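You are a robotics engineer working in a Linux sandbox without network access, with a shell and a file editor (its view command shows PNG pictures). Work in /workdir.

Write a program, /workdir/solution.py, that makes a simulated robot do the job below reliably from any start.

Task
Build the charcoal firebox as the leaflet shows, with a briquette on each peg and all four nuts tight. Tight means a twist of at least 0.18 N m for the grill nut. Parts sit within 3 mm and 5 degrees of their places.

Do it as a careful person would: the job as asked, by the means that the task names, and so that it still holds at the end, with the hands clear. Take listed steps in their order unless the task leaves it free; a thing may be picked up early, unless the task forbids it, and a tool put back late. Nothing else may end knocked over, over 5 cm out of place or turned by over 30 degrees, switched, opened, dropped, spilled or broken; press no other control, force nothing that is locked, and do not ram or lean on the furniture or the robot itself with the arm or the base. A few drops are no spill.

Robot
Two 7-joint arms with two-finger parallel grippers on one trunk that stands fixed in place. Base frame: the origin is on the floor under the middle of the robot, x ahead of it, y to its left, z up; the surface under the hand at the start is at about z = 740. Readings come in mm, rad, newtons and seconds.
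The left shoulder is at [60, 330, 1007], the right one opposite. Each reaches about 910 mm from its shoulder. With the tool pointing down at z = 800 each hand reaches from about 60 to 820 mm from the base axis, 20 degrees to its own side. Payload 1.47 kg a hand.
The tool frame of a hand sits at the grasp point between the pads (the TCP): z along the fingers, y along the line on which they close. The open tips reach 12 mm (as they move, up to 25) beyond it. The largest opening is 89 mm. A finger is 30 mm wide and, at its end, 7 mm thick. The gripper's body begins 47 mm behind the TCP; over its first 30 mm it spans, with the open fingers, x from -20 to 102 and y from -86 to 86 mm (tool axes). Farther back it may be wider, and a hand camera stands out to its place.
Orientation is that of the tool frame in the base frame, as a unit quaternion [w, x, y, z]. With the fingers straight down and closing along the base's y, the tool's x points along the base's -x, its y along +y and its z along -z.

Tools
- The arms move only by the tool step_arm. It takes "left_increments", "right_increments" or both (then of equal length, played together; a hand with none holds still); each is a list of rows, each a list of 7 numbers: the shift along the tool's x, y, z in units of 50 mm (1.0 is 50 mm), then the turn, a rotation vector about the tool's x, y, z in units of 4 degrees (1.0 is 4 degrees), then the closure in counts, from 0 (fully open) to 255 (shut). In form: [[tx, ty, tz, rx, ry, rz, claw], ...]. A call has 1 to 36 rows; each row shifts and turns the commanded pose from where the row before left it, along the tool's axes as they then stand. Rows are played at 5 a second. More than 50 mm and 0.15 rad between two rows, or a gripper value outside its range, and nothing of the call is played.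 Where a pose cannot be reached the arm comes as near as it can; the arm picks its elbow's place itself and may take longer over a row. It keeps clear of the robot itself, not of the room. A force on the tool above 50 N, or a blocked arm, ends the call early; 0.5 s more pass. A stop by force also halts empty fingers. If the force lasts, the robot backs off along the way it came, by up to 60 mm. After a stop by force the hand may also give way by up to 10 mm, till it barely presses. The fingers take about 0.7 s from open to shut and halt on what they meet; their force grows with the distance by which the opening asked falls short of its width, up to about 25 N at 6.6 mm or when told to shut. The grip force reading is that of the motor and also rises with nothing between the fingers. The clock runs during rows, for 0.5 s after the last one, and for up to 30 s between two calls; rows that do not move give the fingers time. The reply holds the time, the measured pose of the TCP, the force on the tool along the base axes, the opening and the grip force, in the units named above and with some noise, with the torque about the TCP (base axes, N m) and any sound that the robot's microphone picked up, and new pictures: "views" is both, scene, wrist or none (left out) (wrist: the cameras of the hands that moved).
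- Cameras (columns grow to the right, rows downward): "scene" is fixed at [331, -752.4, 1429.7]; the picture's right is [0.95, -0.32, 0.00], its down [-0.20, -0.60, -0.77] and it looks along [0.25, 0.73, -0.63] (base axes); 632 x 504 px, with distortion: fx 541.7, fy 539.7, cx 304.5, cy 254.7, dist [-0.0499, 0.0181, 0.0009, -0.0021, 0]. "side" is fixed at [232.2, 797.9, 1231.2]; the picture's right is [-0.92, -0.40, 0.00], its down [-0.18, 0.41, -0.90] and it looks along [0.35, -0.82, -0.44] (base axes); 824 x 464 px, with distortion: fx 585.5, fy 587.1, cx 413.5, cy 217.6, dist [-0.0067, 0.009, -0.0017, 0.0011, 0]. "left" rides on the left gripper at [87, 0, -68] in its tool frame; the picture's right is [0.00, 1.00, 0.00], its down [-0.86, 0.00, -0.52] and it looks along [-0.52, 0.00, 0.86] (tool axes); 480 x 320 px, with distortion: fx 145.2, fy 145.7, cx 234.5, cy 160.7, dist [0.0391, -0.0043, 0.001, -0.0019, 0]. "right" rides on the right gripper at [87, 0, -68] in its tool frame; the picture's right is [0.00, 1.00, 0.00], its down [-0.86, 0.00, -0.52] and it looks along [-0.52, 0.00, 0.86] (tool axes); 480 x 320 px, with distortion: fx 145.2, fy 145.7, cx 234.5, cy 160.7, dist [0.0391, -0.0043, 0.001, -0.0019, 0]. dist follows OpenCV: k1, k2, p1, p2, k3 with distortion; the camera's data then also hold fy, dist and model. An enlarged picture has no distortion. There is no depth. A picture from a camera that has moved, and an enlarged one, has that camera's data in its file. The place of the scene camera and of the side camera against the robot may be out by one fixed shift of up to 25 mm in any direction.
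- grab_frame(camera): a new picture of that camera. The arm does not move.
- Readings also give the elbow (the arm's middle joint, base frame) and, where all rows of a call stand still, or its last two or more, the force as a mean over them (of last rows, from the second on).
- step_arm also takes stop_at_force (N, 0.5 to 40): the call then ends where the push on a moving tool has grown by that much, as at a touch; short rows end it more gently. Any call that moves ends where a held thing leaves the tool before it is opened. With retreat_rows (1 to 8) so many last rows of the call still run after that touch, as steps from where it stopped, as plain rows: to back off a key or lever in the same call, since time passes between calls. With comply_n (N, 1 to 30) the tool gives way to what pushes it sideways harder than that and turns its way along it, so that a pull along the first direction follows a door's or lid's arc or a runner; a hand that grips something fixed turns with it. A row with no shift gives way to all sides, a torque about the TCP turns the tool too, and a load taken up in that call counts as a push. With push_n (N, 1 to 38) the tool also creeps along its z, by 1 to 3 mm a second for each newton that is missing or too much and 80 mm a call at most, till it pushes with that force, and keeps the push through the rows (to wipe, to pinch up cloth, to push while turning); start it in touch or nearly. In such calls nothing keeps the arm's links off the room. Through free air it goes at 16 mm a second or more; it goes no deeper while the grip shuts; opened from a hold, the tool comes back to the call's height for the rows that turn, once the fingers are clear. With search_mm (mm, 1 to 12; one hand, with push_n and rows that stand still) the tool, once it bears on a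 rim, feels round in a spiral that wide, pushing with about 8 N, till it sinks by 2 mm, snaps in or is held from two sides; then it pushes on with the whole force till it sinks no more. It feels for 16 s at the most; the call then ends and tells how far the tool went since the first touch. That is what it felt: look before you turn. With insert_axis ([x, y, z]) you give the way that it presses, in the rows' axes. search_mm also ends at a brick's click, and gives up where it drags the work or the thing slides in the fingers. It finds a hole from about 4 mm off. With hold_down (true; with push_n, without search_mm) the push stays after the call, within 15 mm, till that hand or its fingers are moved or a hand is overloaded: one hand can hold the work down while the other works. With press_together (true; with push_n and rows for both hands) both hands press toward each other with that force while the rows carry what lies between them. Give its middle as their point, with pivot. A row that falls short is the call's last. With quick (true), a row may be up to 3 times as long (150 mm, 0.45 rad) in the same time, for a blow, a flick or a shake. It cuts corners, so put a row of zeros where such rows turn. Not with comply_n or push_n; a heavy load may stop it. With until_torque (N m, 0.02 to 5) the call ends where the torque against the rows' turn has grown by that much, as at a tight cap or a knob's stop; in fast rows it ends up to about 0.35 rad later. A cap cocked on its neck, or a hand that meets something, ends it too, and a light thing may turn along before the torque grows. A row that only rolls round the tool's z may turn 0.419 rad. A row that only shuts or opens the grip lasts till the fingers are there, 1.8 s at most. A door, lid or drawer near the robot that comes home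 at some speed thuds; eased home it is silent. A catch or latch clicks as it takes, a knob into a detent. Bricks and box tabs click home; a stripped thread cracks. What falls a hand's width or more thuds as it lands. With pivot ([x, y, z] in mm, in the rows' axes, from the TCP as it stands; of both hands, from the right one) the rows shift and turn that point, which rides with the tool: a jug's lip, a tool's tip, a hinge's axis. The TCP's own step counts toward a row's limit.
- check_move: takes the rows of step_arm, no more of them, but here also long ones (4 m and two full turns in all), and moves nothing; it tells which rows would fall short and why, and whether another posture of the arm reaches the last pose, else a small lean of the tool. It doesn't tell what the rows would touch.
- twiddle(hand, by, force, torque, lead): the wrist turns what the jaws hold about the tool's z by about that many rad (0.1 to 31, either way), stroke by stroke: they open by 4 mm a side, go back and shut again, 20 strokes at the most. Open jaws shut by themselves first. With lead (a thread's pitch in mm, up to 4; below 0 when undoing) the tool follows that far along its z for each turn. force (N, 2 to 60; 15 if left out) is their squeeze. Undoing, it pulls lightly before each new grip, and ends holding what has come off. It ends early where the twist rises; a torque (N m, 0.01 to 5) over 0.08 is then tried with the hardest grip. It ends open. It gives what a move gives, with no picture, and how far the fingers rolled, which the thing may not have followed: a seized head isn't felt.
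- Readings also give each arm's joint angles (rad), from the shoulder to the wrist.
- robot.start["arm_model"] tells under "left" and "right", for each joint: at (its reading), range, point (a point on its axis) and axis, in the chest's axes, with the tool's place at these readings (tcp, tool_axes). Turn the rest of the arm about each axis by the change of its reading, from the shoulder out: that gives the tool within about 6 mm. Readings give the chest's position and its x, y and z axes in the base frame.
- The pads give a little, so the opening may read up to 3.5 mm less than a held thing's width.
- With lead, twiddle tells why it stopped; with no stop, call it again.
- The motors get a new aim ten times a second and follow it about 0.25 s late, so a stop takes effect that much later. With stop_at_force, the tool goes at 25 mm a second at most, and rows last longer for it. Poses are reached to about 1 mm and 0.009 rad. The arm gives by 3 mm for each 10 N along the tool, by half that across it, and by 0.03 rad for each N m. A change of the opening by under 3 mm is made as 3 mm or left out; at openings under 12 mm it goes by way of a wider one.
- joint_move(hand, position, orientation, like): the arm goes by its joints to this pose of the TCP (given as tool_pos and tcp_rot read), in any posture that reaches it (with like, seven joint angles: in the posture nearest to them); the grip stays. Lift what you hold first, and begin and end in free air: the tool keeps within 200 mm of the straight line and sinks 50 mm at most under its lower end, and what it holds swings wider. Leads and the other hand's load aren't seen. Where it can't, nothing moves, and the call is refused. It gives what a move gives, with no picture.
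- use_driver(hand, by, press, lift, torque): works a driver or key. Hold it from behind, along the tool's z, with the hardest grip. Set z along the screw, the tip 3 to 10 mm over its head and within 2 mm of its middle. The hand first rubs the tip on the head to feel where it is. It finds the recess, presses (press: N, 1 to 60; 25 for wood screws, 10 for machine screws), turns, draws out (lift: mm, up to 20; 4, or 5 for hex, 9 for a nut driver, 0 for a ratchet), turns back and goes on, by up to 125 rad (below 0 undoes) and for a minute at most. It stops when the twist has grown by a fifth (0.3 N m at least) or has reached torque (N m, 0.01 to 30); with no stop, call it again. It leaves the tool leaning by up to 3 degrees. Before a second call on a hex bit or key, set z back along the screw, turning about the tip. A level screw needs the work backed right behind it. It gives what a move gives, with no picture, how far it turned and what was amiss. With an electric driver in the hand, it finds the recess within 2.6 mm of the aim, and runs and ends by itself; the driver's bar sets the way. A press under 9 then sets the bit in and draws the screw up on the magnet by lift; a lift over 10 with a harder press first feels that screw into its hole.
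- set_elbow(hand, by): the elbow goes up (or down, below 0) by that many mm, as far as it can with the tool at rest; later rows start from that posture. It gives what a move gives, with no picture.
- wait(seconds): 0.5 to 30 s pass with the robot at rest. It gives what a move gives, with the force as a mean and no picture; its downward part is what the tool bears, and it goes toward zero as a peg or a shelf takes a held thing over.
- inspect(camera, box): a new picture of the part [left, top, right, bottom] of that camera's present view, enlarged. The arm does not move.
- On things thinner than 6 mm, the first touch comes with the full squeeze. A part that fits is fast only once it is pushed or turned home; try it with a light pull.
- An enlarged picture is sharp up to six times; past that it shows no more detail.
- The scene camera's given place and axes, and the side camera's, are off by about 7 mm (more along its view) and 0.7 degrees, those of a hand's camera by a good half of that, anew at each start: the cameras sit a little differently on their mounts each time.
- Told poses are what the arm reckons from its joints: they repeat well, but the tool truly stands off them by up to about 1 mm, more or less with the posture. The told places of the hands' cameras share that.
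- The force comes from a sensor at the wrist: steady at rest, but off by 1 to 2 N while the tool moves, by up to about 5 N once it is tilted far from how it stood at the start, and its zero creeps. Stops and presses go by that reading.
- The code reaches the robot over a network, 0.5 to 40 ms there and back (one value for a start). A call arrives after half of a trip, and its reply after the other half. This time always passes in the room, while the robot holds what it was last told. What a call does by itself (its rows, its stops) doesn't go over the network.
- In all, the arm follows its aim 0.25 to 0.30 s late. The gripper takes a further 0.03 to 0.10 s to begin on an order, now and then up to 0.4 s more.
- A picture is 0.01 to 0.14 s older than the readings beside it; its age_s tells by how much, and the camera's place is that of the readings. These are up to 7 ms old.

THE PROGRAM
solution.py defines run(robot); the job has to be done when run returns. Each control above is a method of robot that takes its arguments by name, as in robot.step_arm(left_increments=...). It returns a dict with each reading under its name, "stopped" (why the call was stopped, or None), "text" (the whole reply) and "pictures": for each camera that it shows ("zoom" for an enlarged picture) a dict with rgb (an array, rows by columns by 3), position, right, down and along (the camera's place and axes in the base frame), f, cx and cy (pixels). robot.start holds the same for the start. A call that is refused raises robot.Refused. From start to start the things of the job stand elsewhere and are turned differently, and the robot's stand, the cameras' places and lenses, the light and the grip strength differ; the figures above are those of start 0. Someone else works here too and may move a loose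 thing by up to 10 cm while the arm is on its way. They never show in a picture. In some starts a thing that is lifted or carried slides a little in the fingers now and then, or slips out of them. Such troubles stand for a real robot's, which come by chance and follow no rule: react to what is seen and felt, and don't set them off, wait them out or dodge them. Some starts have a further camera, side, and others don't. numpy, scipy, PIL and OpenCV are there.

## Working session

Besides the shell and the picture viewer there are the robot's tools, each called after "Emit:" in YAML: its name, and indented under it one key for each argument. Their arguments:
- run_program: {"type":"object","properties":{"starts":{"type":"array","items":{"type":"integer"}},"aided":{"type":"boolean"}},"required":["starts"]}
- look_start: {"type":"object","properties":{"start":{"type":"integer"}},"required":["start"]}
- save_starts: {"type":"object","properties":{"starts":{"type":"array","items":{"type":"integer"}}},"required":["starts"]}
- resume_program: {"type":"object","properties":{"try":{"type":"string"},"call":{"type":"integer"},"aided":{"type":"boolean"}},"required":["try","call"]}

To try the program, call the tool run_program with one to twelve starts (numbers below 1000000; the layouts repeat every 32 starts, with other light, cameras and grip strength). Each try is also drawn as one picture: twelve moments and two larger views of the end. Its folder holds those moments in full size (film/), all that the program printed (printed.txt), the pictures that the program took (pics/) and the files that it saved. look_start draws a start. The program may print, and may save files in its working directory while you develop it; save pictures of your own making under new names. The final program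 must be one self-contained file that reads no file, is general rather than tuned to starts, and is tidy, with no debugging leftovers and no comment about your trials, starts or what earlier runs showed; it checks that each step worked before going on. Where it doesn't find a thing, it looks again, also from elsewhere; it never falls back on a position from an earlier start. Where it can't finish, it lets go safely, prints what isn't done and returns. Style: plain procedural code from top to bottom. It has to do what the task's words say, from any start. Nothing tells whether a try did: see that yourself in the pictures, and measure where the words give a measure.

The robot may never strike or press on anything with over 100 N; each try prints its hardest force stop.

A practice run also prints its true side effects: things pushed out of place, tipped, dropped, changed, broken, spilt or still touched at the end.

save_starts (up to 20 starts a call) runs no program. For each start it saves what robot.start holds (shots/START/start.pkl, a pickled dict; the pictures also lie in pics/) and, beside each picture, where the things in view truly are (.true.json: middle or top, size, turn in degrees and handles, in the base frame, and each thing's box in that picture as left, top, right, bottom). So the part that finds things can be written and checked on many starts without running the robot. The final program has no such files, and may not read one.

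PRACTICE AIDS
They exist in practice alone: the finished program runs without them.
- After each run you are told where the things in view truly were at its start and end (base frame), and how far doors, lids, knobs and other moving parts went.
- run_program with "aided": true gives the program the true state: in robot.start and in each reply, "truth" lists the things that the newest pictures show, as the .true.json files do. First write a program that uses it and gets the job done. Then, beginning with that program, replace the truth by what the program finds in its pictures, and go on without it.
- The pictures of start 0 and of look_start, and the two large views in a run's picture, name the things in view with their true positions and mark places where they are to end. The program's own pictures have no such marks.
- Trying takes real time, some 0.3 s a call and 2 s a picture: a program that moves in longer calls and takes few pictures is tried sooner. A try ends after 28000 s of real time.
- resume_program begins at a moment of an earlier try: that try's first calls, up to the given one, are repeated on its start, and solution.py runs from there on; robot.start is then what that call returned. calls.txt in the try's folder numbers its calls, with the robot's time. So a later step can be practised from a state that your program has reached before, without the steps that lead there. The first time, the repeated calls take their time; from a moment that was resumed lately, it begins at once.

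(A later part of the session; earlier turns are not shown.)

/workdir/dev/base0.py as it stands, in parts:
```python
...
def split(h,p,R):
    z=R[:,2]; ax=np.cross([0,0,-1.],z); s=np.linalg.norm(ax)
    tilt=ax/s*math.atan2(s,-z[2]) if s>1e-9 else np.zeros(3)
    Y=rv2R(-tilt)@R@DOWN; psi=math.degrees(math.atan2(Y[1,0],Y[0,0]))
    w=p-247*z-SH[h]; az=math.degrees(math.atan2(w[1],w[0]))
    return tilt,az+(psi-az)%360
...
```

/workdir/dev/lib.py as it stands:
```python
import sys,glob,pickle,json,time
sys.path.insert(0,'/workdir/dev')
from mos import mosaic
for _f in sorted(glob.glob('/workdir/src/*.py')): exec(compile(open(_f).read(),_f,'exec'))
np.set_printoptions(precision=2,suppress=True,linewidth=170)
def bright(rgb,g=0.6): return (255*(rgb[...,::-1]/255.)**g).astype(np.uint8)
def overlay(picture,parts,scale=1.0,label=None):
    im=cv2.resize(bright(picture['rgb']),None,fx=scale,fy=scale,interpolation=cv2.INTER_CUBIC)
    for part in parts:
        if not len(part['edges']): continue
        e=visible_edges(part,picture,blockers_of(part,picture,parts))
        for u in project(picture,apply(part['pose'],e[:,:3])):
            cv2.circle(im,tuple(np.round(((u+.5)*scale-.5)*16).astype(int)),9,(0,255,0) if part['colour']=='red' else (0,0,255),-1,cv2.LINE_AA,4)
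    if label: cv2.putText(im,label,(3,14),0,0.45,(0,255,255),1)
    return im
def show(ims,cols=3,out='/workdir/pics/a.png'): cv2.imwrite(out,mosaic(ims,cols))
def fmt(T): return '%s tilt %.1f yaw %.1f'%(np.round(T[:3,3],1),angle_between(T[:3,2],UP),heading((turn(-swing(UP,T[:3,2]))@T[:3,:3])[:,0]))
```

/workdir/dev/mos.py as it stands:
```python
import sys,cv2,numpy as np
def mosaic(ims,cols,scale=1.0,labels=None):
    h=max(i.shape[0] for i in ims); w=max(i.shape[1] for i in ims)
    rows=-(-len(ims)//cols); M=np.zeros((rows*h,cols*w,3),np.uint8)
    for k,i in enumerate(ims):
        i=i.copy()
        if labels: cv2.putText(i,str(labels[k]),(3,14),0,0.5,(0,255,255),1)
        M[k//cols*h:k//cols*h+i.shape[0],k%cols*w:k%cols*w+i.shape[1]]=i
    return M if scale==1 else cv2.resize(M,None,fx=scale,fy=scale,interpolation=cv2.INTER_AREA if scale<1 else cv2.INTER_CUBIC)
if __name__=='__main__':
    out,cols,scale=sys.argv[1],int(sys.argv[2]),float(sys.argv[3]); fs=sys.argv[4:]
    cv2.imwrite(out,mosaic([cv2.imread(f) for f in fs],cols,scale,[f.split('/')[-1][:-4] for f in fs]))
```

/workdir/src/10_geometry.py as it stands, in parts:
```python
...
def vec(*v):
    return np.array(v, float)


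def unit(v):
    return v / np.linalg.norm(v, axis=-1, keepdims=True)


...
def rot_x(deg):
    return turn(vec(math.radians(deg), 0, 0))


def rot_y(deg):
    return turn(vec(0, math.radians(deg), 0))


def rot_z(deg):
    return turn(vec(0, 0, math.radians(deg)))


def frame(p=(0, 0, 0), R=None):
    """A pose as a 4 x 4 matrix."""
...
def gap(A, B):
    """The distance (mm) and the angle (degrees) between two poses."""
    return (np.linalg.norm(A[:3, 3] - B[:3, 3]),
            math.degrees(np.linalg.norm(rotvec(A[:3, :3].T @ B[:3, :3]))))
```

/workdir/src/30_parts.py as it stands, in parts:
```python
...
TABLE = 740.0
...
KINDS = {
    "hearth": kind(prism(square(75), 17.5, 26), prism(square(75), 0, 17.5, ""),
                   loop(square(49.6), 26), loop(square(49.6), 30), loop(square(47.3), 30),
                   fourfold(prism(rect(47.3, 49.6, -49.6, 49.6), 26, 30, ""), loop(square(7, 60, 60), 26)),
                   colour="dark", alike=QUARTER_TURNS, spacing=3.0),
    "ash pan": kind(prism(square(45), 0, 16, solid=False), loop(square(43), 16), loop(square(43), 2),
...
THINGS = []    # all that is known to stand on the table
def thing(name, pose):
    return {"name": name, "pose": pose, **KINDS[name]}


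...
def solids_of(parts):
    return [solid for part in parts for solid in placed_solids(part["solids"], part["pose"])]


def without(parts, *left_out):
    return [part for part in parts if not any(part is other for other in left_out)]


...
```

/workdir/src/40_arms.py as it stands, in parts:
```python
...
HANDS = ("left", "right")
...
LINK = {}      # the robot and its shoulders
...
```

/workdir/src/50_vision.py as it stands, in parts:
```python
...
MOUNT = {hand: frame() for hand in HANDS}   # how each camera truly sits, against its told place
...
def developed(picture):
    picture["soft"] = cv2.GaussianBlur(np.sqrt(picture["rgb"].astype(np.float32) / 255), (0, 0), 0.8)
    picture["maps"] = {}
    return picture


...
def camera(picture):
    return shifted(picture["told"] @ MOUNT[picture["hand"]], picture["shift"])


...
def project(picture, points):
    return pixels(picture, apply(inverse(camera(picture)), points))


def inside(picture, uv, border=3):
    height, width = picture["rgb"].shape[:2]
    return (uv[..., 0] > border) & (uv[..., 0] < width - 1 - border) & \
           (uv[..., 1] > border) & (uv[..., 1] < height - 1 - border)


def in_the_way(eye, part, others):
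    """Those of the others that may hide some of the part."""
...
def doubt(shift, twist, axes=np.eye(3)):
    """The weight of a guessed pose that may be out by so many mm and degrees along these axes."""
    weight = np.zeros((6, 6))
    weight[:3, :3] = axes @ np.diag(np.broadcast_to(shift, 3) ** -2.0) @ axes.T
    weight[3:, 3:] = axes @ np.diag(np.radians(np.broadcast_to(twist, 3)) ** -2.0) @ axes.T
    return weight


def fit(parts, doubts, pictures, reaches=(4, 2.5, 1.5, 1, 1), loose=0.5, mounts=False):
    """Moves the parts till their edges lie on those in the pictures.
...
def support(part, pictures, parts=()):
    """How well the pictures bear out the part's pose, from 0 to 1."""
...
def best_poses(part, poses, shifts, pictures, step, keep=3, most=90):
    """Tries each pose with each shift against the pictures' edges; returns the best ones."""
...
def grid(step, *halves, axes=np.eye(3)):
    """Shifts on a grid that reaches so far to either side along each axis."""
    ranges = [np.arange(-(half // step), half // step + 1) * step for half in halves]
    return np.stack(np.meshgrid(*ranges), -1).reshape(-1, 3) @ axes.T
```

Emit:
run_program:
  starts: [68,71,73,75,77,78,80,85,86,91]
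  aided: true

```text
start 68: the program ran to its end; ended at 35 s after 25 calls; force stops 0; side effects: none; picture: runs/010_start68/film.png
truly, at the start (base frame, mm): cast iron hearth middle [594.0, -30.0, 755.0], turned -94.0 degrees; corner post middle [580.0, 105.0, 810.0], turned -90.0 degrees; corner post middle [642.0, 105.0, 810.0], turned -90.0 degrees; corner post middle [704.0, 105.0, 810.0], turned -90.0 degrees; corner post middle [766.0, 105.0, 810.0], turned -90.0 degrees; side panel middle [672.0, 255.0, 792.0], turned -90.0 degrees; side panel middle [720.0, 255.0, 792.0], turned -90.0 degrees; side panel middle [768.0, 255.0, 792.0], turned -90.0 degrees; front panel middle [621.0, 255.0, 792.0], turned -90.0 degrees; draft slide middle [545.0, 206.0, 752.0], turned 79.0 degrees; ash pan middle [483.0, -190.0, 756.0], turned -8.0 degrees; fire grate middle [525.0, -318.0, 766.0], turned -87.0 degrees; hex briquette middle [654.0, -345.0, 768.0], turned -27.0 degrees; hex briquette middle [606.0, -467.0, 756.0], turned 170.0 degrees; hex briquette middle [782.0, -474.0, 760.0], turned 0.0 degrees; hex briquette middle [737.0, -376.0, 768.0], turned -147.0 degrees
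truly, at the end (base frame, mm): cast iron hearth middle [594.0, -30.0, 755.0], turned -94.0 degrees; corner post middle [580.0, 105.0, 810.0], turned -90.0 degrees; corner post middle [642.0, 105.0, 810.0], turned -90.0 degrees; corner post middle [704.0, 105.0, 810.0], turned -90.0 degrees; corner post middle [766.0, 105.0, 810.0], turned -90.0 degrees; side panel middle [672.0, 255.0, 792.0], turned -90.0 degrees; side panel middle [720.0, 255.0, 792.0], turned -90.0 degrees; side panel middle [768.0, 255.0, 792.0], turned -90.0 degrees; front panel middle [621.0, 255.0, 792.0], turned -90.0 degrees; draft slide middle [545.0, 206.0, 752.0], turned 79.0 degrees; ash pan middle [483.0, -190.0, 756.0], turned -8.0 degrees; fire grate middle [525.0, -318.0, 766.0], turned -87.0 degrees; hex briquette middle [654.0, -345.0, 768.0], turned -27.0 degrees; hex briquette middle [606.0, -467.0, 756.0], turned 170.0 degrees; hex briquette middle [782.0, -474.0, 760.0], turned 0.0 degrees; hex briquette middle [737.0, -376.0, 768.0], turned -147.0 degrees

start 71: the program ran to its end; ended at 32 s after 25 calls; force stops 0; side effects: none; picture: runs/010_start71/film.png
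truly, at the start (base frame, mm): cast iron hearth middle [683.0, -27.0, 755.0], turned -167.0 degrees; corner post middle [630.0, 105.0, 810.0], turned -90.0 degrees; corner post middle [692.0, 105.0, 810.0], turned -90.0 degrees; corner post middle [754.0, 105.0, 810.0], turned -90.0 degrees; corner post middle [816.0, 105.0, 810.0], turned -90.0 degrees; side panel middle [722.0, 255.0, 792.0], turned -90.0 degrees; side panel middle [770.0, 255.0, 792.0], turned -90.0 degrees; side panel middle [818.0, 255.0, 792.0], turned -90.0 degrees; front panel middle [671.0, 255.0, 792.0], turned -90.0 degrees; draft slide middle [613.0, 286.0, 757.0], turned -98.0 degrees; ash pan middle [587.0, -205.0, 756.0], turned -90.0 degrees; fire grate middle [544.0, -320.0, 763.0], turned 179.0 degrees; hex briquette middle [582.0, -435.0, 768.0], turned 2.0 degrees; hex briquette middle [766.0, -364.0, 768.0], turned 30.0 degrees; hex briquette middle [754.0, -433.0, 768.0], turned 147.0 degrees; hex briquette middle [822.0, -467.0, 763.0], turned -138.0 degrees
truly, at the end (base frame, mm): cast iron hearth middle [683.0, -27.0, 755.0], turned -167.0 degrees; corner post middle [630.0, 105.0, 810.0], turned -90.0 degrees; corner post middle [692.0, 105.0, 810.0], turned -90.0 degrees; corner post middle [754.0, 105.0, 810.0], turned -90.0 degrees; corner post middle [816.0, 105.0, 810.0], turned -90.0 degrees; side panel middle [722.0, 255.0, 792.0], turned -90.0 degrees; side panel middle [770.0, 255.0, 792.0], turned -90.0 degrees; side panel middle [818.0, 255.0, 792.0], turned -90.0 degrees; front panel middle [671.0, 255.0, 792.0], turned -90.0 degrees; draft slide middle [613.0, 286.0, 757.0], turned -98.0 degrees; ash pan middle [587.0, -205.0, 756.0], turned -90.0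 degrees; fire grate middle [544.0, -320.0, 763.0], turned 179.0 degrees; hex briquette middle [582.0, -435.0, 768.0], turned 2.0 degrees; hex briquette middle [766.0, -364.0, 768.0], turned 30.0 degrees; hex briquette middle [754.0, -433.0, 768.0], turned 147.0 degrees; hex briquette middle [822.0, -467.0, 763.0], turned -138.0 degrees

start 73: the program ran to its end; ended at 36 s after 25 calls; force stops 0; side effects: none; picture: runs/010_start73/film.png
truly, at the start (base frame, mm): cast iron hearth middle [572.0, -57.0, 755.0], turned -95.0 degrees; corner post middle [587.0, 110.0, 810.0], turned -90.0 degrees; corner post middle [649.0, 110.0, 810.0], turned -90.0 degrees; corner post middle [711.0, 110.0, 810.0], turned -90.0 degrees; corner post middle [773.0, 110.0, 810.0], turned -90.0 degrees; side panel middle [679.0, 260.0, 792.0], turned -90.0 degrees; side panel middle [727.0, 260.0, 792.0], turned -90.0 degrees; side panel middle [775.0, 260.0, 792.0], turned -90.0 degrees; front panel middle [628.0, 260.0, 792.0], turned -90.0 degrees; draft slide middle [564.0, 362.0, 747.0], turned 87.0 degrees; ash pan middle [541.0, -207.0, 756.0], turned -93.0 degrees; fire grate middle [500.0, -324.0, 763.0], turned -175.0 degrees; hex briquette middle [704.0, -454.0, 768.0], turned 50.0 degrees; hex briquette middle [532.0, -486.0, 756.0], turned 4.0 degrees; hex briquette middle [609.0, -363.0, 768.0], turned 116.0 degrees; hex briquette middle [700.0, -382.0, 768.0], turned -102.0 degrees
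truly, at the end (base frame, mm): cast iron hearth middle [572.0, -57.0, 755.0], turned -95.0 degrees; corner post middle [587.0, 110.0, 810.0], turned -90.0 degrees; corner post middle [649.0, 110.0, 810.0], turned -90.0 degrees; corner post middle [711.0, 110.0, 810.0], turned -90.0 degrees; corner post middle [773.0, 110.0, 810.0], turned -90.0 degrees; side panel middle [679.0, 260.0, 792.0], turned -90.0 degrees; side panel middle [727.0, 260.0, 792.0], turned -90.0 degrees; side panel middle [775.0, 260.0, 792.0], turned -90.0 degrees; front panel middle [628.0, 260.0, 792.0], turned -90.0 degrees; draft slide middle [564.0, 362.0, 747.0], turned 87.0 degrees; ash pan middle [541.0, -207.0, 756.0], turned -93.0 degrees; fire grate middle [500.0, -324.0, 763.0], turned -175.0 degrees; hex briquette middle [704.0, -454.0, 768.0], turned 50.0 degrees; hex briquette middle [532.0, -486.0, 756.0], turned 4.0 degrees; hex briquette middle [609.0, -363.0, 768.0], turned 116.0 degrees; hex briquette middle [700.0, -382.0, 768.0], turned -102.0 degrees

start 75: the program ran to its end; ended at 35 s after 25 calls; force stops 0; side effects: none; picture: runs/010_start75/film.png
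truly, at the start (base frame, mm): cast iron hearth middle [582.0, 184.0, 755.0], turned -91.0 degrees; corner post middle [580.0, 305.0, 810.0], turned -90.0 degrees; corner post middle [642.0, 305.0, 810.0], turned -90.0 degrees; corner post middle [704.0, 305.0, 810.0], turned -90.0 degrees; corner post middle [766.0, 305.0, 810.0], turned -90.0 degrees; side panel middle [671.0, 455.0, 792.0], turned -90.0 degrees; side panel middle [719.0, 455.0, 792.0], turned -90.0 degrees; side panel middle [767.0, 455.0, 792.0], turned -90.0 degrees; front panel middle [621.0, 455.0, 792.0], turned -90.0 degrees; draft slide middle [592.0, 603.0, 744.0], turned -43.0 degrees; ash pan middle [494.0, 4.0, 756.0], turned 70.0 degrees; fire grate middle [537.0, -126.0, 766.0], turned -90.0 degrees; hex briquette middle [473.0, -227.0, 765.0], turned 52.0 degrees; hex briquette middle [672.0, -277.0, 760.0], turned 177.0 degrees; hex briquette middle [805.0, -171.0, 764.0], turned 96.0 degrees; hex briquette middle [596.0, -227.0, 768.0], turned 43.0 degrees
truly, at the end (base frame, mm): cast iron hearth middle [582.0, 184.0, 755.0], turned -91.0 degrees; corner post middle [580.0, 305.0, 810.0], turned -90.0 degrees; corner post middle [642.0, 305.0, 810.0], turned -90.0 degrees; corner post middle [704.0, 305.0, 810.0], turned -90.0 degrees; corner post middle [766.0, 305.0, 810.0], turned -90.0 degrees; side panel middle [671.0, 455.0, 792.0], turned -90.0 degrees; side panel middle [719.0, 455.0, 792.0], turned -90.0 degrees; side panel middle [767.0, 455.0, 792.0], turned -90.0 degrees; front panel middle [621.0, 455.0, 792.0], turned -90.0 degrees; draft slide middle [592.0, 603.0, 744.0], turned -43.0 degrees; ash pan middle [494.0, 4.0, 756.0], turned 70.0 degrees; fire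 grate middle [537.0, -126.0, 766.0], turned -90.0 degrees; hex briquette middle [473.0, -227.0, 765.0], turned 52.0 degrees; hex briquette middle [672.0, -277.0, 760.0], turned 177.0 degrees; hex briquette middle [805.0, -171.0, 764.0], turned 96.0 degrees; hex briquette middle [596.0, -227.0, 768.0], turned 43.0 degrees

start 77: the program ran to its end; ended at 34 s after 25 calls; force stops 0; side effects: none; picture: runs/010_start77/film.png
truly, at the start (base frame, mm): cast iron hearth middle [675.0, 123.0, 755.0], turned -172.0 degrees; corner post middle [580.0, 255.0, 810.0], turned -90.0 degrees; corner post middle [642.0, 255.0, 810.0], turned -90.0 degrees; corner post middle [704.0, 255.0, 810.0], turned -90.0 degrees; corner post middle [766.0, 255.0, 810.0], turned -90.0 degrees; side panel middle [672.0, 405.0, 792.0], turned -90.0 degrees; side panel middle [720.0, 405.0, 792.0], turned -90.0 degrees; side panel middle [768.0, 405.0, 792.0], turned -90.0 degrees; front panel middle [621.0, 405.0, 792.0], turned -90.0 degrees; draft slide middle [561.0, 381.0, 757.0], turned -64.0 degrees; ash pan middle [504.0, -36.0, 756.0], turned 54.0 degrees; fire grate middle [485.0, -180.0, 763.0], turned 22.0 degrees; hex briquette middle [781.0, -324.0, 760.0], turned -86.0 degrees; hex briquette middle [504.0, -301.0, 765.0], turned -104.0 degrees; hex briquette middle [589.0, -302.0, 764.0], turned 26.0 degrees; hex briquette middle [730.0, -270.0, 768.0], turned 178.0 degrees
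truly, at the end (base frame, mm): cast iron hearth middle [675.0, 123.0, 755.0], turned -172.0 degrees; corner post middle [580.0, 255.0, 810.0], turned -90.0 degrees; corner post middle [642.0, 255.0, 810.0], turned -90.0 degrees; corner post middle [704.0, 255.0, 810.0], turned -90.0 degrees; corner post middle [766.0, 255.0, 810.0], turned -90.0 degrees; side panel middle [672.0, 405.0, 792.0], turned -90.0 degrees; side panel middle [720.0, 405.0, 792.0], turned -90.0 degrees; side panel middle [768.0, 405.0, 792.0], turned -90.0 degrees; front panel middle [621.0, 405.0, 792.0], turned -90.0 degrees; draft slide middle [561.0, 381.0, 757.0], turned -64.0 degrees; ash pan middle [504.0, -36.0, 756.0], turned 54.0 degrees; fire grate middle [485.0, -180.0, 763.0], turned 22.0 degrees; hex briquette middle [781.0, -324.0, 760.0], turned -86.0 degrees; hex briquette middle [504.0, -301.0, 765.0], turned -104.0 degrees; hex briquette middle [589.0, -302.0, 764.0], turned 26.0 degrees; hex briquette middle [730.0, -270.0, 768.0], turned 178.0 degrees

start 78: the program ran to its end; ended at 31 s after 25 calls; force stops 0; side effects: none; picture: runs/010_start78/film.png
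truly, at the start (base frame, mm): cast iron hearth middle [662.0, -35.0, 755.0], turned -100.0 degrees; corner post middle [630.0, 105.0, 810.0], turned -90.0 degrees; corner post middle [692.0, 105.0, 810.0], turned -90.0 degrees; corner post middle [754.0, 105.0, 810.0], turned -90.0 degrees; corner post middle [816.0, 105.0, 810.0], turned -90.0 degrees; side panel middle [722.0, 255.0, 792.0], turned -90.0 degrees; side panel middle [770.0, 255.0, 792.0], turned -90.0 degrees; side panel middle [818.0, 255.0, 792.0], turned -90.0 degrees; front panel middle [671.0, 255.0, 792.0], turned -90.0 degrees; draft slide middle [618.0, 255.0, 773.0], turned -90.0 degrees; ash pan middle [538.0, -202.0, 756.0], turned 163.0 degrees; fire grate middle [538.0, -348.0, 763.0], turned 15.0 degrees; hex briquette middle [547.0, -479.0, 756.0], turned -2.0 degrees; hex briquette middle [781.0, -478.0, 760.0], turned 159.0 degrees; hex briquette middle [670.0, -478.0, 760.0], turned 42.0 degrees; hex briquette middle [737.0, -355.0, 768.0], turned -107.0 degrees
truly, at the end (base frame, mm): cast iron hearth middle [662.0, -35.0, 755.0], turned -100.0 degrees; corner post middle [630.0, 105.0, 810.0], turned -90.0 degrees; corner post middle [692.0, 105.0, 810.0], turned -90.0 degrees; corner post middle [754.0, 105.0, 810.0], turned -90.0 degrees; corner post middle [816.0, 105.0, 810.0], turned -90.0 degrees; side panel middle [722.0, 255.0, 792.0], turned -90.0 degrees; side panel middle [770.0, 255.0, 792.0], turned -90.0 degrees; side panel middle [818.0, 255.0, 792.0], turned -90.0 degrees; front panel middle [671.0, 255.0, 792.0], turned -90.0 degrees; draft slide middle [618.0, 255.0, 773.0], turned -90.0 degrees; ash pan middle [538.0, -202.0, 756.0], turned 163.0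 degrees; fire grate middle [538.0, -348.0, 763.0], turned 15.0 degrees; hex briquette middle [547.0, -479.0, 756.0], turned -2.0 degrees; hex briquette middle [781.0, -478.0, 760.0], turned 159.0 degrees; hex briquette middle [670.0, -478.0, 760.0], turned 42.0 degrees; hex briquette middle [737.0, -355.0, 768.0], turned -107.0 degrees

start 80: the program ran to its end; ended at 31 s after 25 calls; force stops 0; side effects: none; picture: runs/010_start80/film.png
truly, at the start (base frame, mm): cast iron hearth middle [662.0, -60.0, 755.0], turned -92.0 degrees; corner post middle [580.0, 105.0, 810.0], turned -90.0 degrees; corner post middle [642.0, 105.0, 810.0], turned -90.0 degrees; corner post middle [704.0, 105.0, 810.0], turned -90.0 degrees; corner post middle [766.0, 105.0, 810.0], turned -90.0 degrees; side panel middle [672.0, 255.0, 792.0], turned -90.0 degrees; side panel middle [720.0, 255.0, 792.0], turned -90.0 degrees; side panel middle [768.0, 255.0, 792.0], turned -90.0 degrees; front panel middle [621.0, 255.0, 792.0], turned -90.0 degrees; draft slide middle [352.0, 262.0, 744.0], turned -132.0 degrees; ash pan middle [534.0, -227.0, 756.0], turned -86.0 degrees; fire grate middle [543.0, -348.0, 766.0], turned -86.0 degrees; hex briquette middle [637.0, -372.0, 768.0], turned 57.0 degrees; hex briquette middle [629.0, -436.0, 768.0], turned 1.0 degrees; hex briquette middle [777.0, -439.0, 768.0], turned 83.0 degrees; hex briquette middle [477.0, -457.0, 760.0], turned -117.0 degrees
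truly, at the end (base frame, mm): cast iron hearth middle [662.0, -60.0, 755.0], turned -92.0 degrees; corner post middle [580.0, 105.0, 810.0], turned -90.0 degrees; corner post middle [642.0, 105.0, 810.0], turned -90.0 degrees; corner post middle [704.0, 105.0, 810.0], turned -90.0 degrees; corner post middle [766.0, 105.0, 810.0], turned -90.0 degrees; side panel middle [672.0, 255.0, 792.0], turned -90.0 degrees; side panel middle [720.0, 255.0, 792.0], turned -90.0 degrees; side panel middle [768.0, 255.0, 792.0], turned -90.0 degrees; front panel middle [621.0, 255.0, 792.0], turned -90.0 degrees; draft slide middle [352.0, 262.0, 744.0], turned -132.0 degrees; ash pan middle [534.0, -227.0, 756.0], turned -86.0 degrees; fire grate middle [543.0, -348.0, 766.0], turned -86.0 degrees; hex briquette middle [637.0, -372.0, 768.0], turned 57.0 degrees; hex briquette middle [629.0, -436.0, 768.0], turned 1.0 degrees; hex briquette middle [777.0, -439.0, 768.0], turned 83.0 degrees; hex briquette middle [477.0, -457.0, 760.0], turned -117.0 degrees

start 85: the program ran to its end; ended at 34 s after 25 calls; force stops 0; side effects: none; picture: runs/010_start85/film.png
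truly, at the start (base frame, mm): cast iron hearth middle [673.0, 109.0, 755.0], turned 163.0 degrees; corner post middle [641.0, 249.0, 810.0], turned -89.0 degrees; corner post middle [703.0, 250.0, 810.0], turned -89.0 degrees; corner post middle [765.0, 251.0, 810.0], turned -89.0 degrees; corner post middle [827.0, 252.0, 810.0], turned -89.0 degrees; side panel middle [730.0, 401.0, 792.0], turned -89.0 degrees; side panel middle [778.0, 401.0, 792.0], turned -89.0 degrees; side panel middle [825.0, 402.0, 792.0], turned -89.0 degrees; front panel middle [679.0, 400.0, 792.0], turned -89.0 degrees; draft slide middle [610.0, 423.0, 757.0], turned -66.0 degrees; ash pan middle [587.0, -55.0, 756.0], turned -90.0 degrees; fire grate middle [562.0, -170.0, 766.0], turned -20.0 degrees; hex briquette middle [538.0, -323.0, 760.0], turned -175.0 degrees; hex briquette middle [624.0, -273.0, 768.0], turned -148.0 degrees; hex briquette middle [721.0, -251.0, 768.0], turned 32.0 degrees; hex briquette middle [857.0, -246.0, 764.0], turned -138.0 degrees
truly, at the end (base frame, mm): cast iron hearth middle [673.0, 109.0, 755.0], turned 163.0 degrees; corner post middle [641.0, 249.0, 810.0], turned -89.0 degrees; corner post middle [703.0, 250.0, 810.0], turned -89.0 degrees; corner post middle [765.0, 251.0, 810.0], turned -89.0 degrees; corner post middle [827.0, 252.0, 810.0], turned -89.0 degrees; side panel middle [730.0, 401.0, 792.0], turned -89.0 degrees; side panel middle [778.0, 401.0, 792.0], turned -89.0 degrees; side panel middle [825.0, 402.0, 792.0], turned -89.0 degrees; front panel middle [679.0, 400.0, 792.0], turned -89.0 degrees; draft slide middle [610.0, 423.0, 757.0], turned -66.0 degrees; ash pan middle [587.0, -55.0, 756.0], turned -90.0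 degrees; fire grate middle [562.0, -170.0, 766.0], turned -20.0 degrees; hex briquette middle [538.0, -323.0, 760.0], turned -175.0 degrees; hex briquette middle [624.0, -273.0, 768.0], turned -148.0 degrees; hex briquette middle [721.0, -251.0, 768.0], turned 32.0 degrees; hex briquette middle [857.0, -246.0, 764.0], turned -138.0 degrees

start 86: the program ran to its end; ended at 36 s after 25 calls; force stops 0; side effects: none; picture: runs/010_start86/film.png
truly, at the start (base frame, mm): cast iron hearth middle [710.0, 118.0, 755.0], turned -177.0 degrees; corner post middle [633.0, 267.0, 810.0], turned -91.0 degrees; corner post middle [695.0, 265.0, 810.0], turned -91.0 degrees; corner post middle [757.0, 263.0, 810.0], turned -91.0 degrees; corner post middle [819.0, 262.0, 810.0], turned -91.0 degrees; side panel middle [729.0, 414.0, 792.0], turned -91.0 degrees; side panel middle [777.0, 413.0, 792.0], turned -91.0 degrees; side panel middle [825.0, 412.0, 792.0], turned -91.0 degrees; front panel middle [678.0, 415.0, 792.0], turned -91.0 degrees; draft slide middle [454.0, 478.0, 744.0], turned 177.0 degrees; ash pan middle [549.0, -36.0, 756.0], turned -40.0 degrees; fire grate middle [601.0, -172.0, 766.0], turned -168.0 degrees; hex briquette middle [588.0, -290.0, 768.0], turned -6.0 degrees; hex briquette middle [850.0, -300.0, 764.0], turned -96.0 degrees; hex briquette middle [694.0, -245.0, 768.0], turned -2.0 degrees; hex briquette middle [713.0, -318.0, 760.0], turned 1.0 degrees
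truly, at the end (base frame, mm): cast iron hearth middle [710.0, 118.0, 755.0], turned -177.0 degrees; corner post middle [633.0, 267.0, 810.0], turned -91.0 degrees; corner post middle [695.0, 265.0, 810.0], turned -91.0 degrees; corner post middle [757.0, 263.0, 810.0], turned -91.0 degrees; corner post middle [819.0, 262.0, 810.0], turned -91.0 degrees; side panel middle [729.0, 414.0, 792.0], turned -91.0 degrees; side panel middle [777.0, 413.0, 792.0], turned -91.0 degrees; side panel middle [825.0, 412.0, 792.0], turned -91.0 degrees; front panel middle [678.0, 415.0, 792.0], turned -91.0 degrees; draft slide middle [454.0, 478.0, 744.0], turned 177.0 degrees; ash pan middle [549.0, -36.0, 756.0], turned -40.0 degrees; fire grate middle [601.0, -172.0, 766.0], turned -168.0 degrees; hex briquette middle [588.0, -290.0, 768.0], turned -6.0 degrees; hex briquette middle [850.0, -300.0, 764.0], turned -96.0 degrees; hex briquette middle [694.0, -245.0, 768.0], turned -2.0 degrees; hex briquette middle [713.0, -318.0, 760.0], turned 1.0 degrees

start 91: the program ran to its end; ended at 40 s after 25 calls; force stops 0; side effects: none; picture: runs/010_start91/film.png
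truly, at the start (base frame, mm): cast iron hearth middle [533.0, -46.0, 755.0], turned 176.0 degrees; corner post middle [580.0, 105.0, 810.0], turned -90.0 degrees; corner post middle [642.0, 105.0, 810.0], turned -90.0 degrees; corner post middle [704.0, 105.0, 810.0], turned -90.0 degrees; corner post middle [766.0, 105.0, 810.0], turned -90.0 degrees; side panel middle [672.0, 255.0, 792.0], turned -90.0 degrees; side panel middle [720.0, 255.0, 792.0], turned -90.0 degrees; side panel middle [768.0, 255.0, 792.0], turned -90.0 degrees; front panel middle [621.0, 255.0, 792.0], turned -90.0 degrees; draft slide middle [566.0, 368.0, 746.0], turned 42.0 degrees; ash pan middle [492.0, -195.0, 756.0], turned 78.0 degrees; fire grate middle [513.0, -322.0, 766.0], turned -94.0 degrees; hex briquette middle [497.0, -477.0, 756.0], turned 161.0 degrees; hex briquette middle [631.0, -463.0, 765.0], turned 125.0 degrees; hex briquette middle [658.0, -414.0, 768.0], turned 11.0 degrees; hex briquette middle [876.0, -415.0, 760.0], turned 113.0 degrees
truly, at the end (base frame, mm): cast iron hearth middle [533.0, -46.0, 755.0], turned 176.0 degrees; corner post middle [580.0, 105.0, 810.0], turned -90.0 degrees; corner post middle [642.0, 105.0, 810.0], turned -90.0 degrees; corner post middle [704.0, 105.0, 810.0], turned -90.0 degrees; corner post middle [766.0, 105.0, 810.0], turned -90.0 degrees; side panel middle [672.0, 255.0, 792.0], turned -90.0 degrees; side panel middle [720.0, 255.0, 792.0], turned -90.0 degrees; side panel middle [768.0, 255.0, 792.0], turned -90.0 degrees; front panel middle [621.0, 255.0, 792.0], turned -90.0 degrees; draft slide middle [566.0, 368.0, 746.0], turned 42.0 degrees; ash pan middle [492.0, -195.0, 756.0], turned 78.0 degrees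; fire grate middle [513.0, -322.0, 766.0], turned -94.0 degrees; hex briquette middle [497.0, -477.0, 756.0], turned 161.0 degrees; hex briquette middle [631.0, -463.0, 765.0], turned 125.0 degrees; hex briquette middle [658.0, -414.0, 768.0], turned 11.0 degrees; hex briquette middle [876.0, -415.0, 760.0], turned 113.0 degrees
```

```bash
cd /workdir/dev && cat >> lib.py <<'EOF'
LINK.update(left=vec(60,330,1007),right=vec(60,-330,1007))
NAMES={'cast iron hearth':'hearth','corner post':'post','draft slide':'slide','fire grate':'grate','hex briquette':'briquette'}
def surveys(): return sorted(glob.glob('/workdir/runs/009_*/survey.pkl')+glob.glob('/workdir/runs/010_*/survey.pkl'))
def load(f):
    D=pickle.load(open(f,'rb')); THINGS.clear()
    for h in HANDS: MOUNT[h]=frame()
    for p in D['survey']+D['cal']: developed(p)
    D['truth']=list({(t['name'],tuple(t['centre'])):dict(t,name=NAMES.get(t['name'],t['name'])) for t in D['truth']}.values())
    D['start']=f.split('start')[-1].split('/')[0]
    return D
def truthcal(D):
    H=[t for t in D['truth'] if t['name']=='hearth'][0]
    h=thing('hearth',frame((*H['centre'][:2],740),rot_z(H['yaw'])))
    for p in D['cal']+D['survey']: p['shift']=np.zeros(3)
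    fit([h],[doubt((30,30,.5),(.1,.1,10))],D['cal'],(16,12,8,6,4,2.5,1.5,1,1),mounts=True)
    return h,H
def ortho(pics,z=748,step=2.0,box=(230,1000,-620,760)):
    x,y=np.meshgrid(np.arange(box[1],box[0],-step),np.arange(box[3],box[2],-step),indexing='ij')
    P=np.stack([x,y,np.full_like(x,z)],-1); best=np.full(x.shape,1e9); out=np.zeros(x.shape+(3,),np.uint8)
    for p in pics:
        uv=project(p,P).astype(np.float32); d=np.linalg.norm(P[...,:2]-camera(p)[:2,3],axis=2); ok=inside(p,uv)&(d<best)
        out[ok]=cv2.remap(bright(p['rgb']),uv,None,cv2.INTER_LINEAR)[ok]; best[ok]=d[ok]
    return out
EOF
cat > s1.py <<'EOF'
from lib import *
ims=[]
for f in surveys():
    D=load(f); t=time.time(); h,H=truthcal(D)
    print(D['start'],'%.1fs'%(time.time()-t),np.round(h['pose'][:3,3]-[*H['centre'][:2],740],1),'sup %.2f'%support(h,D['cal']),[(np.round(MOUNT[k][:3,3],1).tolist(),round(gap(MOUNT[k],frame())[1],2)) for k in HANDS],'shift %.2f'%max(np.linalg.norm(p['shift']) for p in D['cal']))
    im=ortho(D['survey'],step=2.5); cv2.putText(im,D['start'],(3,14),0,.5,(0,255,255)); ims.append(im)
show(ims,3)
EOF
python s1.py
```

```text
64 0.3s [1.2 0.7 0.2] sup 0.67 [([3.9, -0.5, -2.7], 0.25), ([0.6, 4.6, 4.6], 0.49)] shift 0.88
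65 0.3s [-0.1  0.1 -0. ] sup 0.56 [([-2.1, -2.2, -1.3], 0.53), ([-4.3, -9.0, -8.5], 0.37)] shift 0.27
68 0.3s [ 0.1 -0.1  0.4] sup 0.65 [([1.8, 3.2, 3.5], 0.24), ([-2.7, -3.4, 5.3], 0.18)] shift 0.56
71 0.3s [-0.3 -0.8  0.2] sup 0.59 [([0.6, 2.9, -11.1], 0.6), ([0.7, -1.8, -11.7], 0.28)] shift 0.90
73 0.3s [ 0.8 -0.6  0.1] sup 0.63 [([-0.4, -0.7, -0.9], 0.5), ([-3.5, 0.0, 4.2], 0.79)] shift 0.94
75 0.3s [ 0.8 -1.2  0. ] sup 0.62 [([5.4, -3.8, -7.1], 0.29), ([0.9, -1.9, -1.7], 0.3)] shift 0.79
77 0.3s [-0.4 -0.4 -0. ] sup 0.65 [([0.7, -0.5, -3.1], 0.4), ([-1.8, -1.4, -9.6], 0.31)] shift 0.37
78 0.3s [ 0.3  0.4 -0.1] sup 0.67 [([-1.5, 0.2, -2.0], 0.27), ([-0.4, -3.1, 2.6], 0.25)] shift 0.62
80 0.3s [ 1.5  0.1 -0.3] sup 0.62 [([-2.6, -1.2, -10.0], 0.27), ([-2.7, 0.2, -0.7], 0.35)] shift 0.57
85 0.3s [ 0.3 -0.1  0.1] sup 0.62 [([0.0, -3.1, -0.7], 0.1), ([3.9, 1.7, 3.2], 0.46)] shift 0.30
86 0.3s [ 0.1  0.7 -0.1] sup 0.63 [([-2.4, -1.8, -11.1], 0.76), ([-3.2, -3.1, -2.7], 0.39)] shift 0.55
91 0.3s [-0.5  0.1 -0.2] sup 0.70 [([1.5, 0.6, -1.5], 0.45), ([1.0, -2.5, 1.3], 0.47)] shift 0.58
```

View /workdir/pics/a.png

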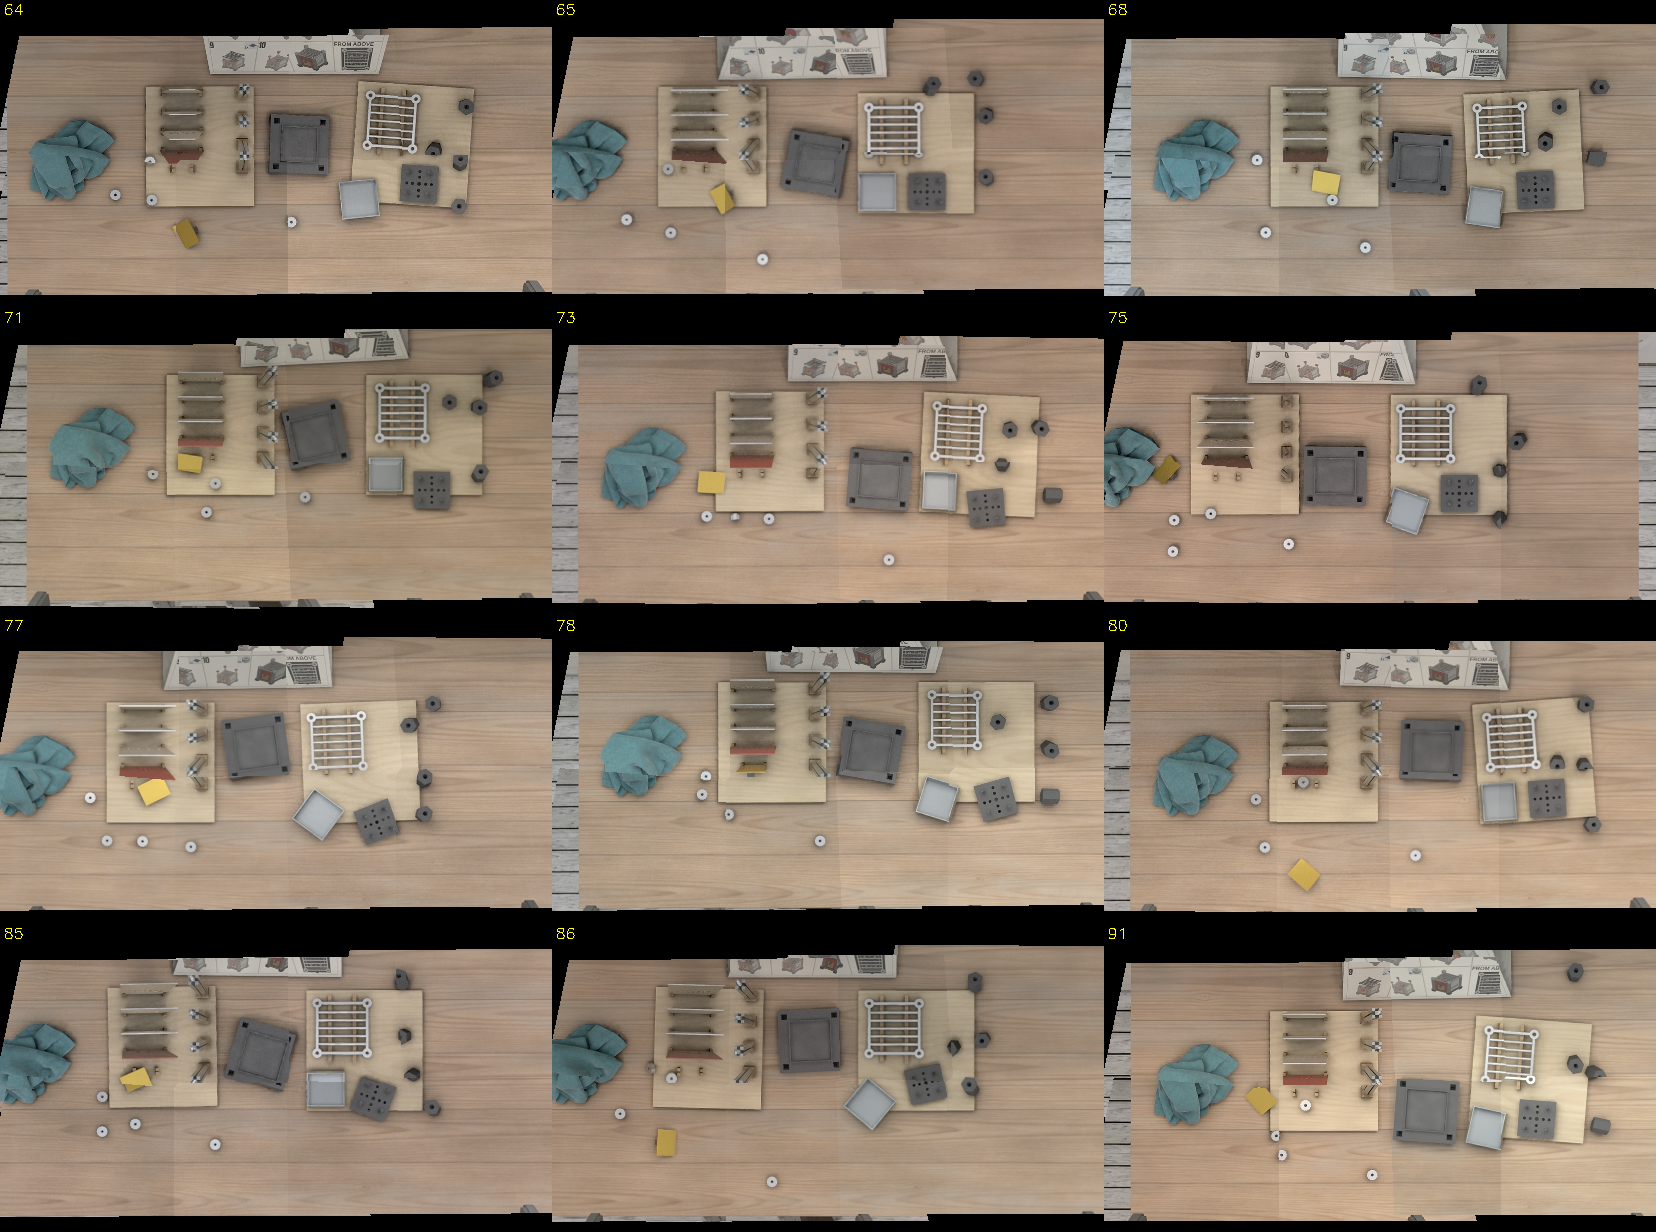

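```bash
cd /workdir && cat > src/55_finding.py <<'EOF'
# ---------------------------------------------------------------- finding things

FIELD = np.stack(np.meshgrid(np.arange(230.0, 940, 4), np.arange(-640.0, 780, 4), indexing="ij"), -1)
WOOD = {}      # the table's tints, as each hand's camera sees them


def tints(picture):
    """For each pixel: red against blue, red against green, and brightness, as logarithms."""
    red, green, blue = np.moveaxis(np.log(cv2.GaussianBlur(picture["rgb"].astype(np.float32), (0, 0), 1.0) + 4), 2, 0)
    return np.stack([red - blue, red - green, (red + green + blue) / 3], -1)


def colours(picture):
    """Which pixels have each of the parts' colours."""
    if "colours" not in picture:
        warm, red, bright = np.moveaxis(tints(picture) - WOOD[picture["hand"]], 2, 0)
        wooden = (np.abs(warm) < 0.15) & (np.abs(red) < 0.1)
        bright = bright - np.median(bright[wooden] if wooden.any() else bright)
        grey = (warm < -0.26) & (red > -0.45)
        picture["colours"] = {"dark": grey & (bright < -0.25), "light": grey & (bright > -0.4),
                              "red": red > 0.2, "yellow": (warm > 0.3) & (red < 0.12), "teal": red < -0.5}
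    return picture["colours"]


def silhouette(picture, parts):
    mask = np.zeros(picture["rgb"].shape[:2], np.uint8)
    for _, corners in solids_of(parts):
        cv2.fillConvexPoly(mask, cv2.convexHull(np.round(project(picture, corners)).astype(np.int32)), 1)
    return mask


def votes(colour, height, pictures):
    """For each spot of the field, how many of the pictures show an unknown thing of this colour there."""
    points = np.concatenate([FIELD, np.full(FIELD.shape[:2] + (1,), height)], 2)
    shown, coloured = np.zeros(FIELD.shape[:2]), np.zeros(FIELD.shape[:2])
    for picture in pictures:
        known = cv2.dilate(silhouette(picture, [t for t in THINGS if t["colour"]]), np.ones((5, 5)))
        uv = project(picture, points).astype(np.float32)
        weight = inside(picture, uv) * unit(camera(picture)[:3, 3] - points)[..., 2].clip(0) ** 6
        coloured += weight * cv2.remap((colours(picture)[colour] & (known == 0)).astype(np.float32), uv, None,
                                       cv2.INTER_LINEAR)
        shown += weight
    return coloured / (shown + 0.02)


def colour_share(part, pictures):
    """How much of the part's silhouette has the part's colour."""
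    hits, count = 0, 1
    for picture in pictures:
        front = [t for t in in_the_way(camera(picture)[:3, 3], part, without(THINGS, part)) if t["colour"]]
        mask = (silhouette(picture, [part]) > 0) & (silhouette(picture, front) == 0)
        hits, count = hits + colours(picture)[part["colour"]][mask].sum(), count + mask.sum()
    return hits / count


def resting(name, R, spot, level):
    """The pose in which the part, turned by R, stands on this level with its middle over the spot."""
    model = KINDS[name]
    return frame((*(spot[:2] - (R @ model["middle"])[:2]), level - (model["corners"] @ R[2]).min()), R)


def spun(tilts, period, step):
    return [rot_z(a) @ R for R in tilts for a in np.arange(0, period, step)]


def leaning(turns, angle):
    return [L @ R for L in (rot_x(angle), rot_x(-angle), rot_y(angle), rot_y(-angle)) for R in turns]


# How each part may lie, how wide it shows from above, and how high its colour lies over the table.
LEVEL = [np.eye(3)]
LYING = {
    "hearth": (spun(LEVEL, 90, 3), 150, 26),
    "grate": (spun(LEVEL, 90, 5), 90, 18),
    "ash pan": (spun(LEVEL, 90, 5), 90, 14),
    "grill": (spun(LEVEL, 180, 3), 130, 22),
    "briquette": (spun(LEVEL, 60, 10) + leaning(spun(LEVEL, 60, 15), 17)
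                  + spun([rot_y(90)], 180, 10), 34, 30),
    "nut": (LEVEL + leaning(LEVEL, 22) + spun([rot_x(90)], 360, 20) + [rot_x(180)], 22, 14),
    "slide": (spun([rot_x(65), rot_x(80), rot_x(93), rot_x(-90), rot_x(0)], 360, 8), 45, 16),
    "front panel": (spun(LEVEL + [rot_x(-90), rot_x(85)], 360, 5), 60, 35),
    "side panel": (spun(LEVEL, 180, 5) + spun([rot_x(90)], 180, 5), 80, 5),
    "post": (spun([rot_x(90)], 360, 6), 24, 14),
}


def best_pictures(point, pictures, count=3):
    showing = [p for p in pictures if inside(p, project(p, point), 8)]
    return sorted(showing, key=lambda p: -unit(camera(p)[:3, 3] - point)[2])[:count]


def settle(name, poses, pictures, reaches=(3, 2, 1.5, 1, 1)):
    """Fits the part from each of these poses; returns the fit that the pictures bear out best."""
    parts = [thing(name, pose) for pose in poses]
    for part in parts:
        fit([part], [doubt((8, 8, 5), 10)], pictures, reaches)
        part["support"] = support(part, pictures)
    return max(parts, key=lambda part: part["support"])


def find(name, pictures, count=1):
    """Looks for so many more parts of this kind in the pictures; adds them to THINGS and returns them."""
    turns, width, height = LYING[name]
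    found, tried = [], np.zeros(FIELD.shape[:2], bool)
    for _ in range(count + 6):
        vote = cv2.GaussianBlur(votes(KINDS[name]["colour"], TABLE + height, pictures), (0, 0), width / 14) * ~tried
        if len(found) == count or vote.max() < 0.12:
            break
        spot = FIELD[np.unravel_index(vote.argmax(), vote.shape)]
        tried |= np.linalg.norm(FIELD - spot, axis=2) < 0.5 * width
        views = best_pictures(vec(*spot, TABLE + height), pictures)
        if not views:
            continue
        level = TABLE + {"hearth": 0, "grill": 19}.get(name, 5)
        poses = [resting(name, R, spot, level) for R in turns]
        span = 9 + 0.15 * width
        poses = best_poses(thing(name, poses[0]), poses, grid(3.0, span, span, 0), views[:2], 3.0, keep=6)
        part = settle(name, poses, views)
        part["share"] = colour_share(part, views)
        TRACE.append(part)
        if part["support"] > 0.35 and part["share"] > 0.4:
            found.append(part)
            THINGS.append(part)
    return found


TRACE = []
EOF
cd dev && cat > s2.py <<'EOF'
from lib import *
def wood(D):
    for h in HANDS: WOOD[h]=np.median([np.median(tints(p).reshape(-1,3),0) for p in D['survey'] if p['hand']==h],0)
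if __name__=='__main__':
  ims=[]
  for f in surveys()[::2]:
    D=load(f); wood(D)
    for p in (D['survey'][0],D['survey'][3],D['survey'][4]):
        c=colours(p); im=bright(p['rgb'])//2
        for k,v in (('dark',(255,0,0)),('light',(255,255,255)),('red',(0,0,255)),('yellow',(0,255,255)),('teal',(0,255,0))): im[c[k]]=v
        im[c['dark']&c['light']]=(255,128,255)
        ims.append(im)
    print(WOOD)
  show(ims,3); a=cv2.imread('/workdir/pics/a.png'); cv2.imwrite('/workdir/pics/a.png',cv2.resize(a,None,fx=.75,fy=.75,interpolation=cv2.INTER_AREA))
EOF
python s2.py
```

```text
{'left': array([0.44, 0.21, 4.42], dtype=float32), 'right': array([0.45, 0.22, 4.56], dtype=float32)}
{'left': array([0.33, 0.14, 4.59], dtype=float32), 'right': array([0.39, 0.17, 4.54], dtype=float32)}
{'left': array([0.45, 0.22, 4.56], dtype=float32), 'right': array([0.51, 0.25, 4.67], dtype=float32)}
{'left': array([0.41, 0.18, 4.67], dtype=float32), 'right': array([0.42, 0.2 , 4.73], dtype=float32)}
{'left': array([0.47, 0.23, 4.57], dtype=float32), 'right': array([0.47, 0.22, 4.75], dtype=float32)}
{'left': array([0.49, 0.23, 4.45], dtype=float32), 'right': array([0.43, 0.2 , 4.59], dtype=float32)}
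```

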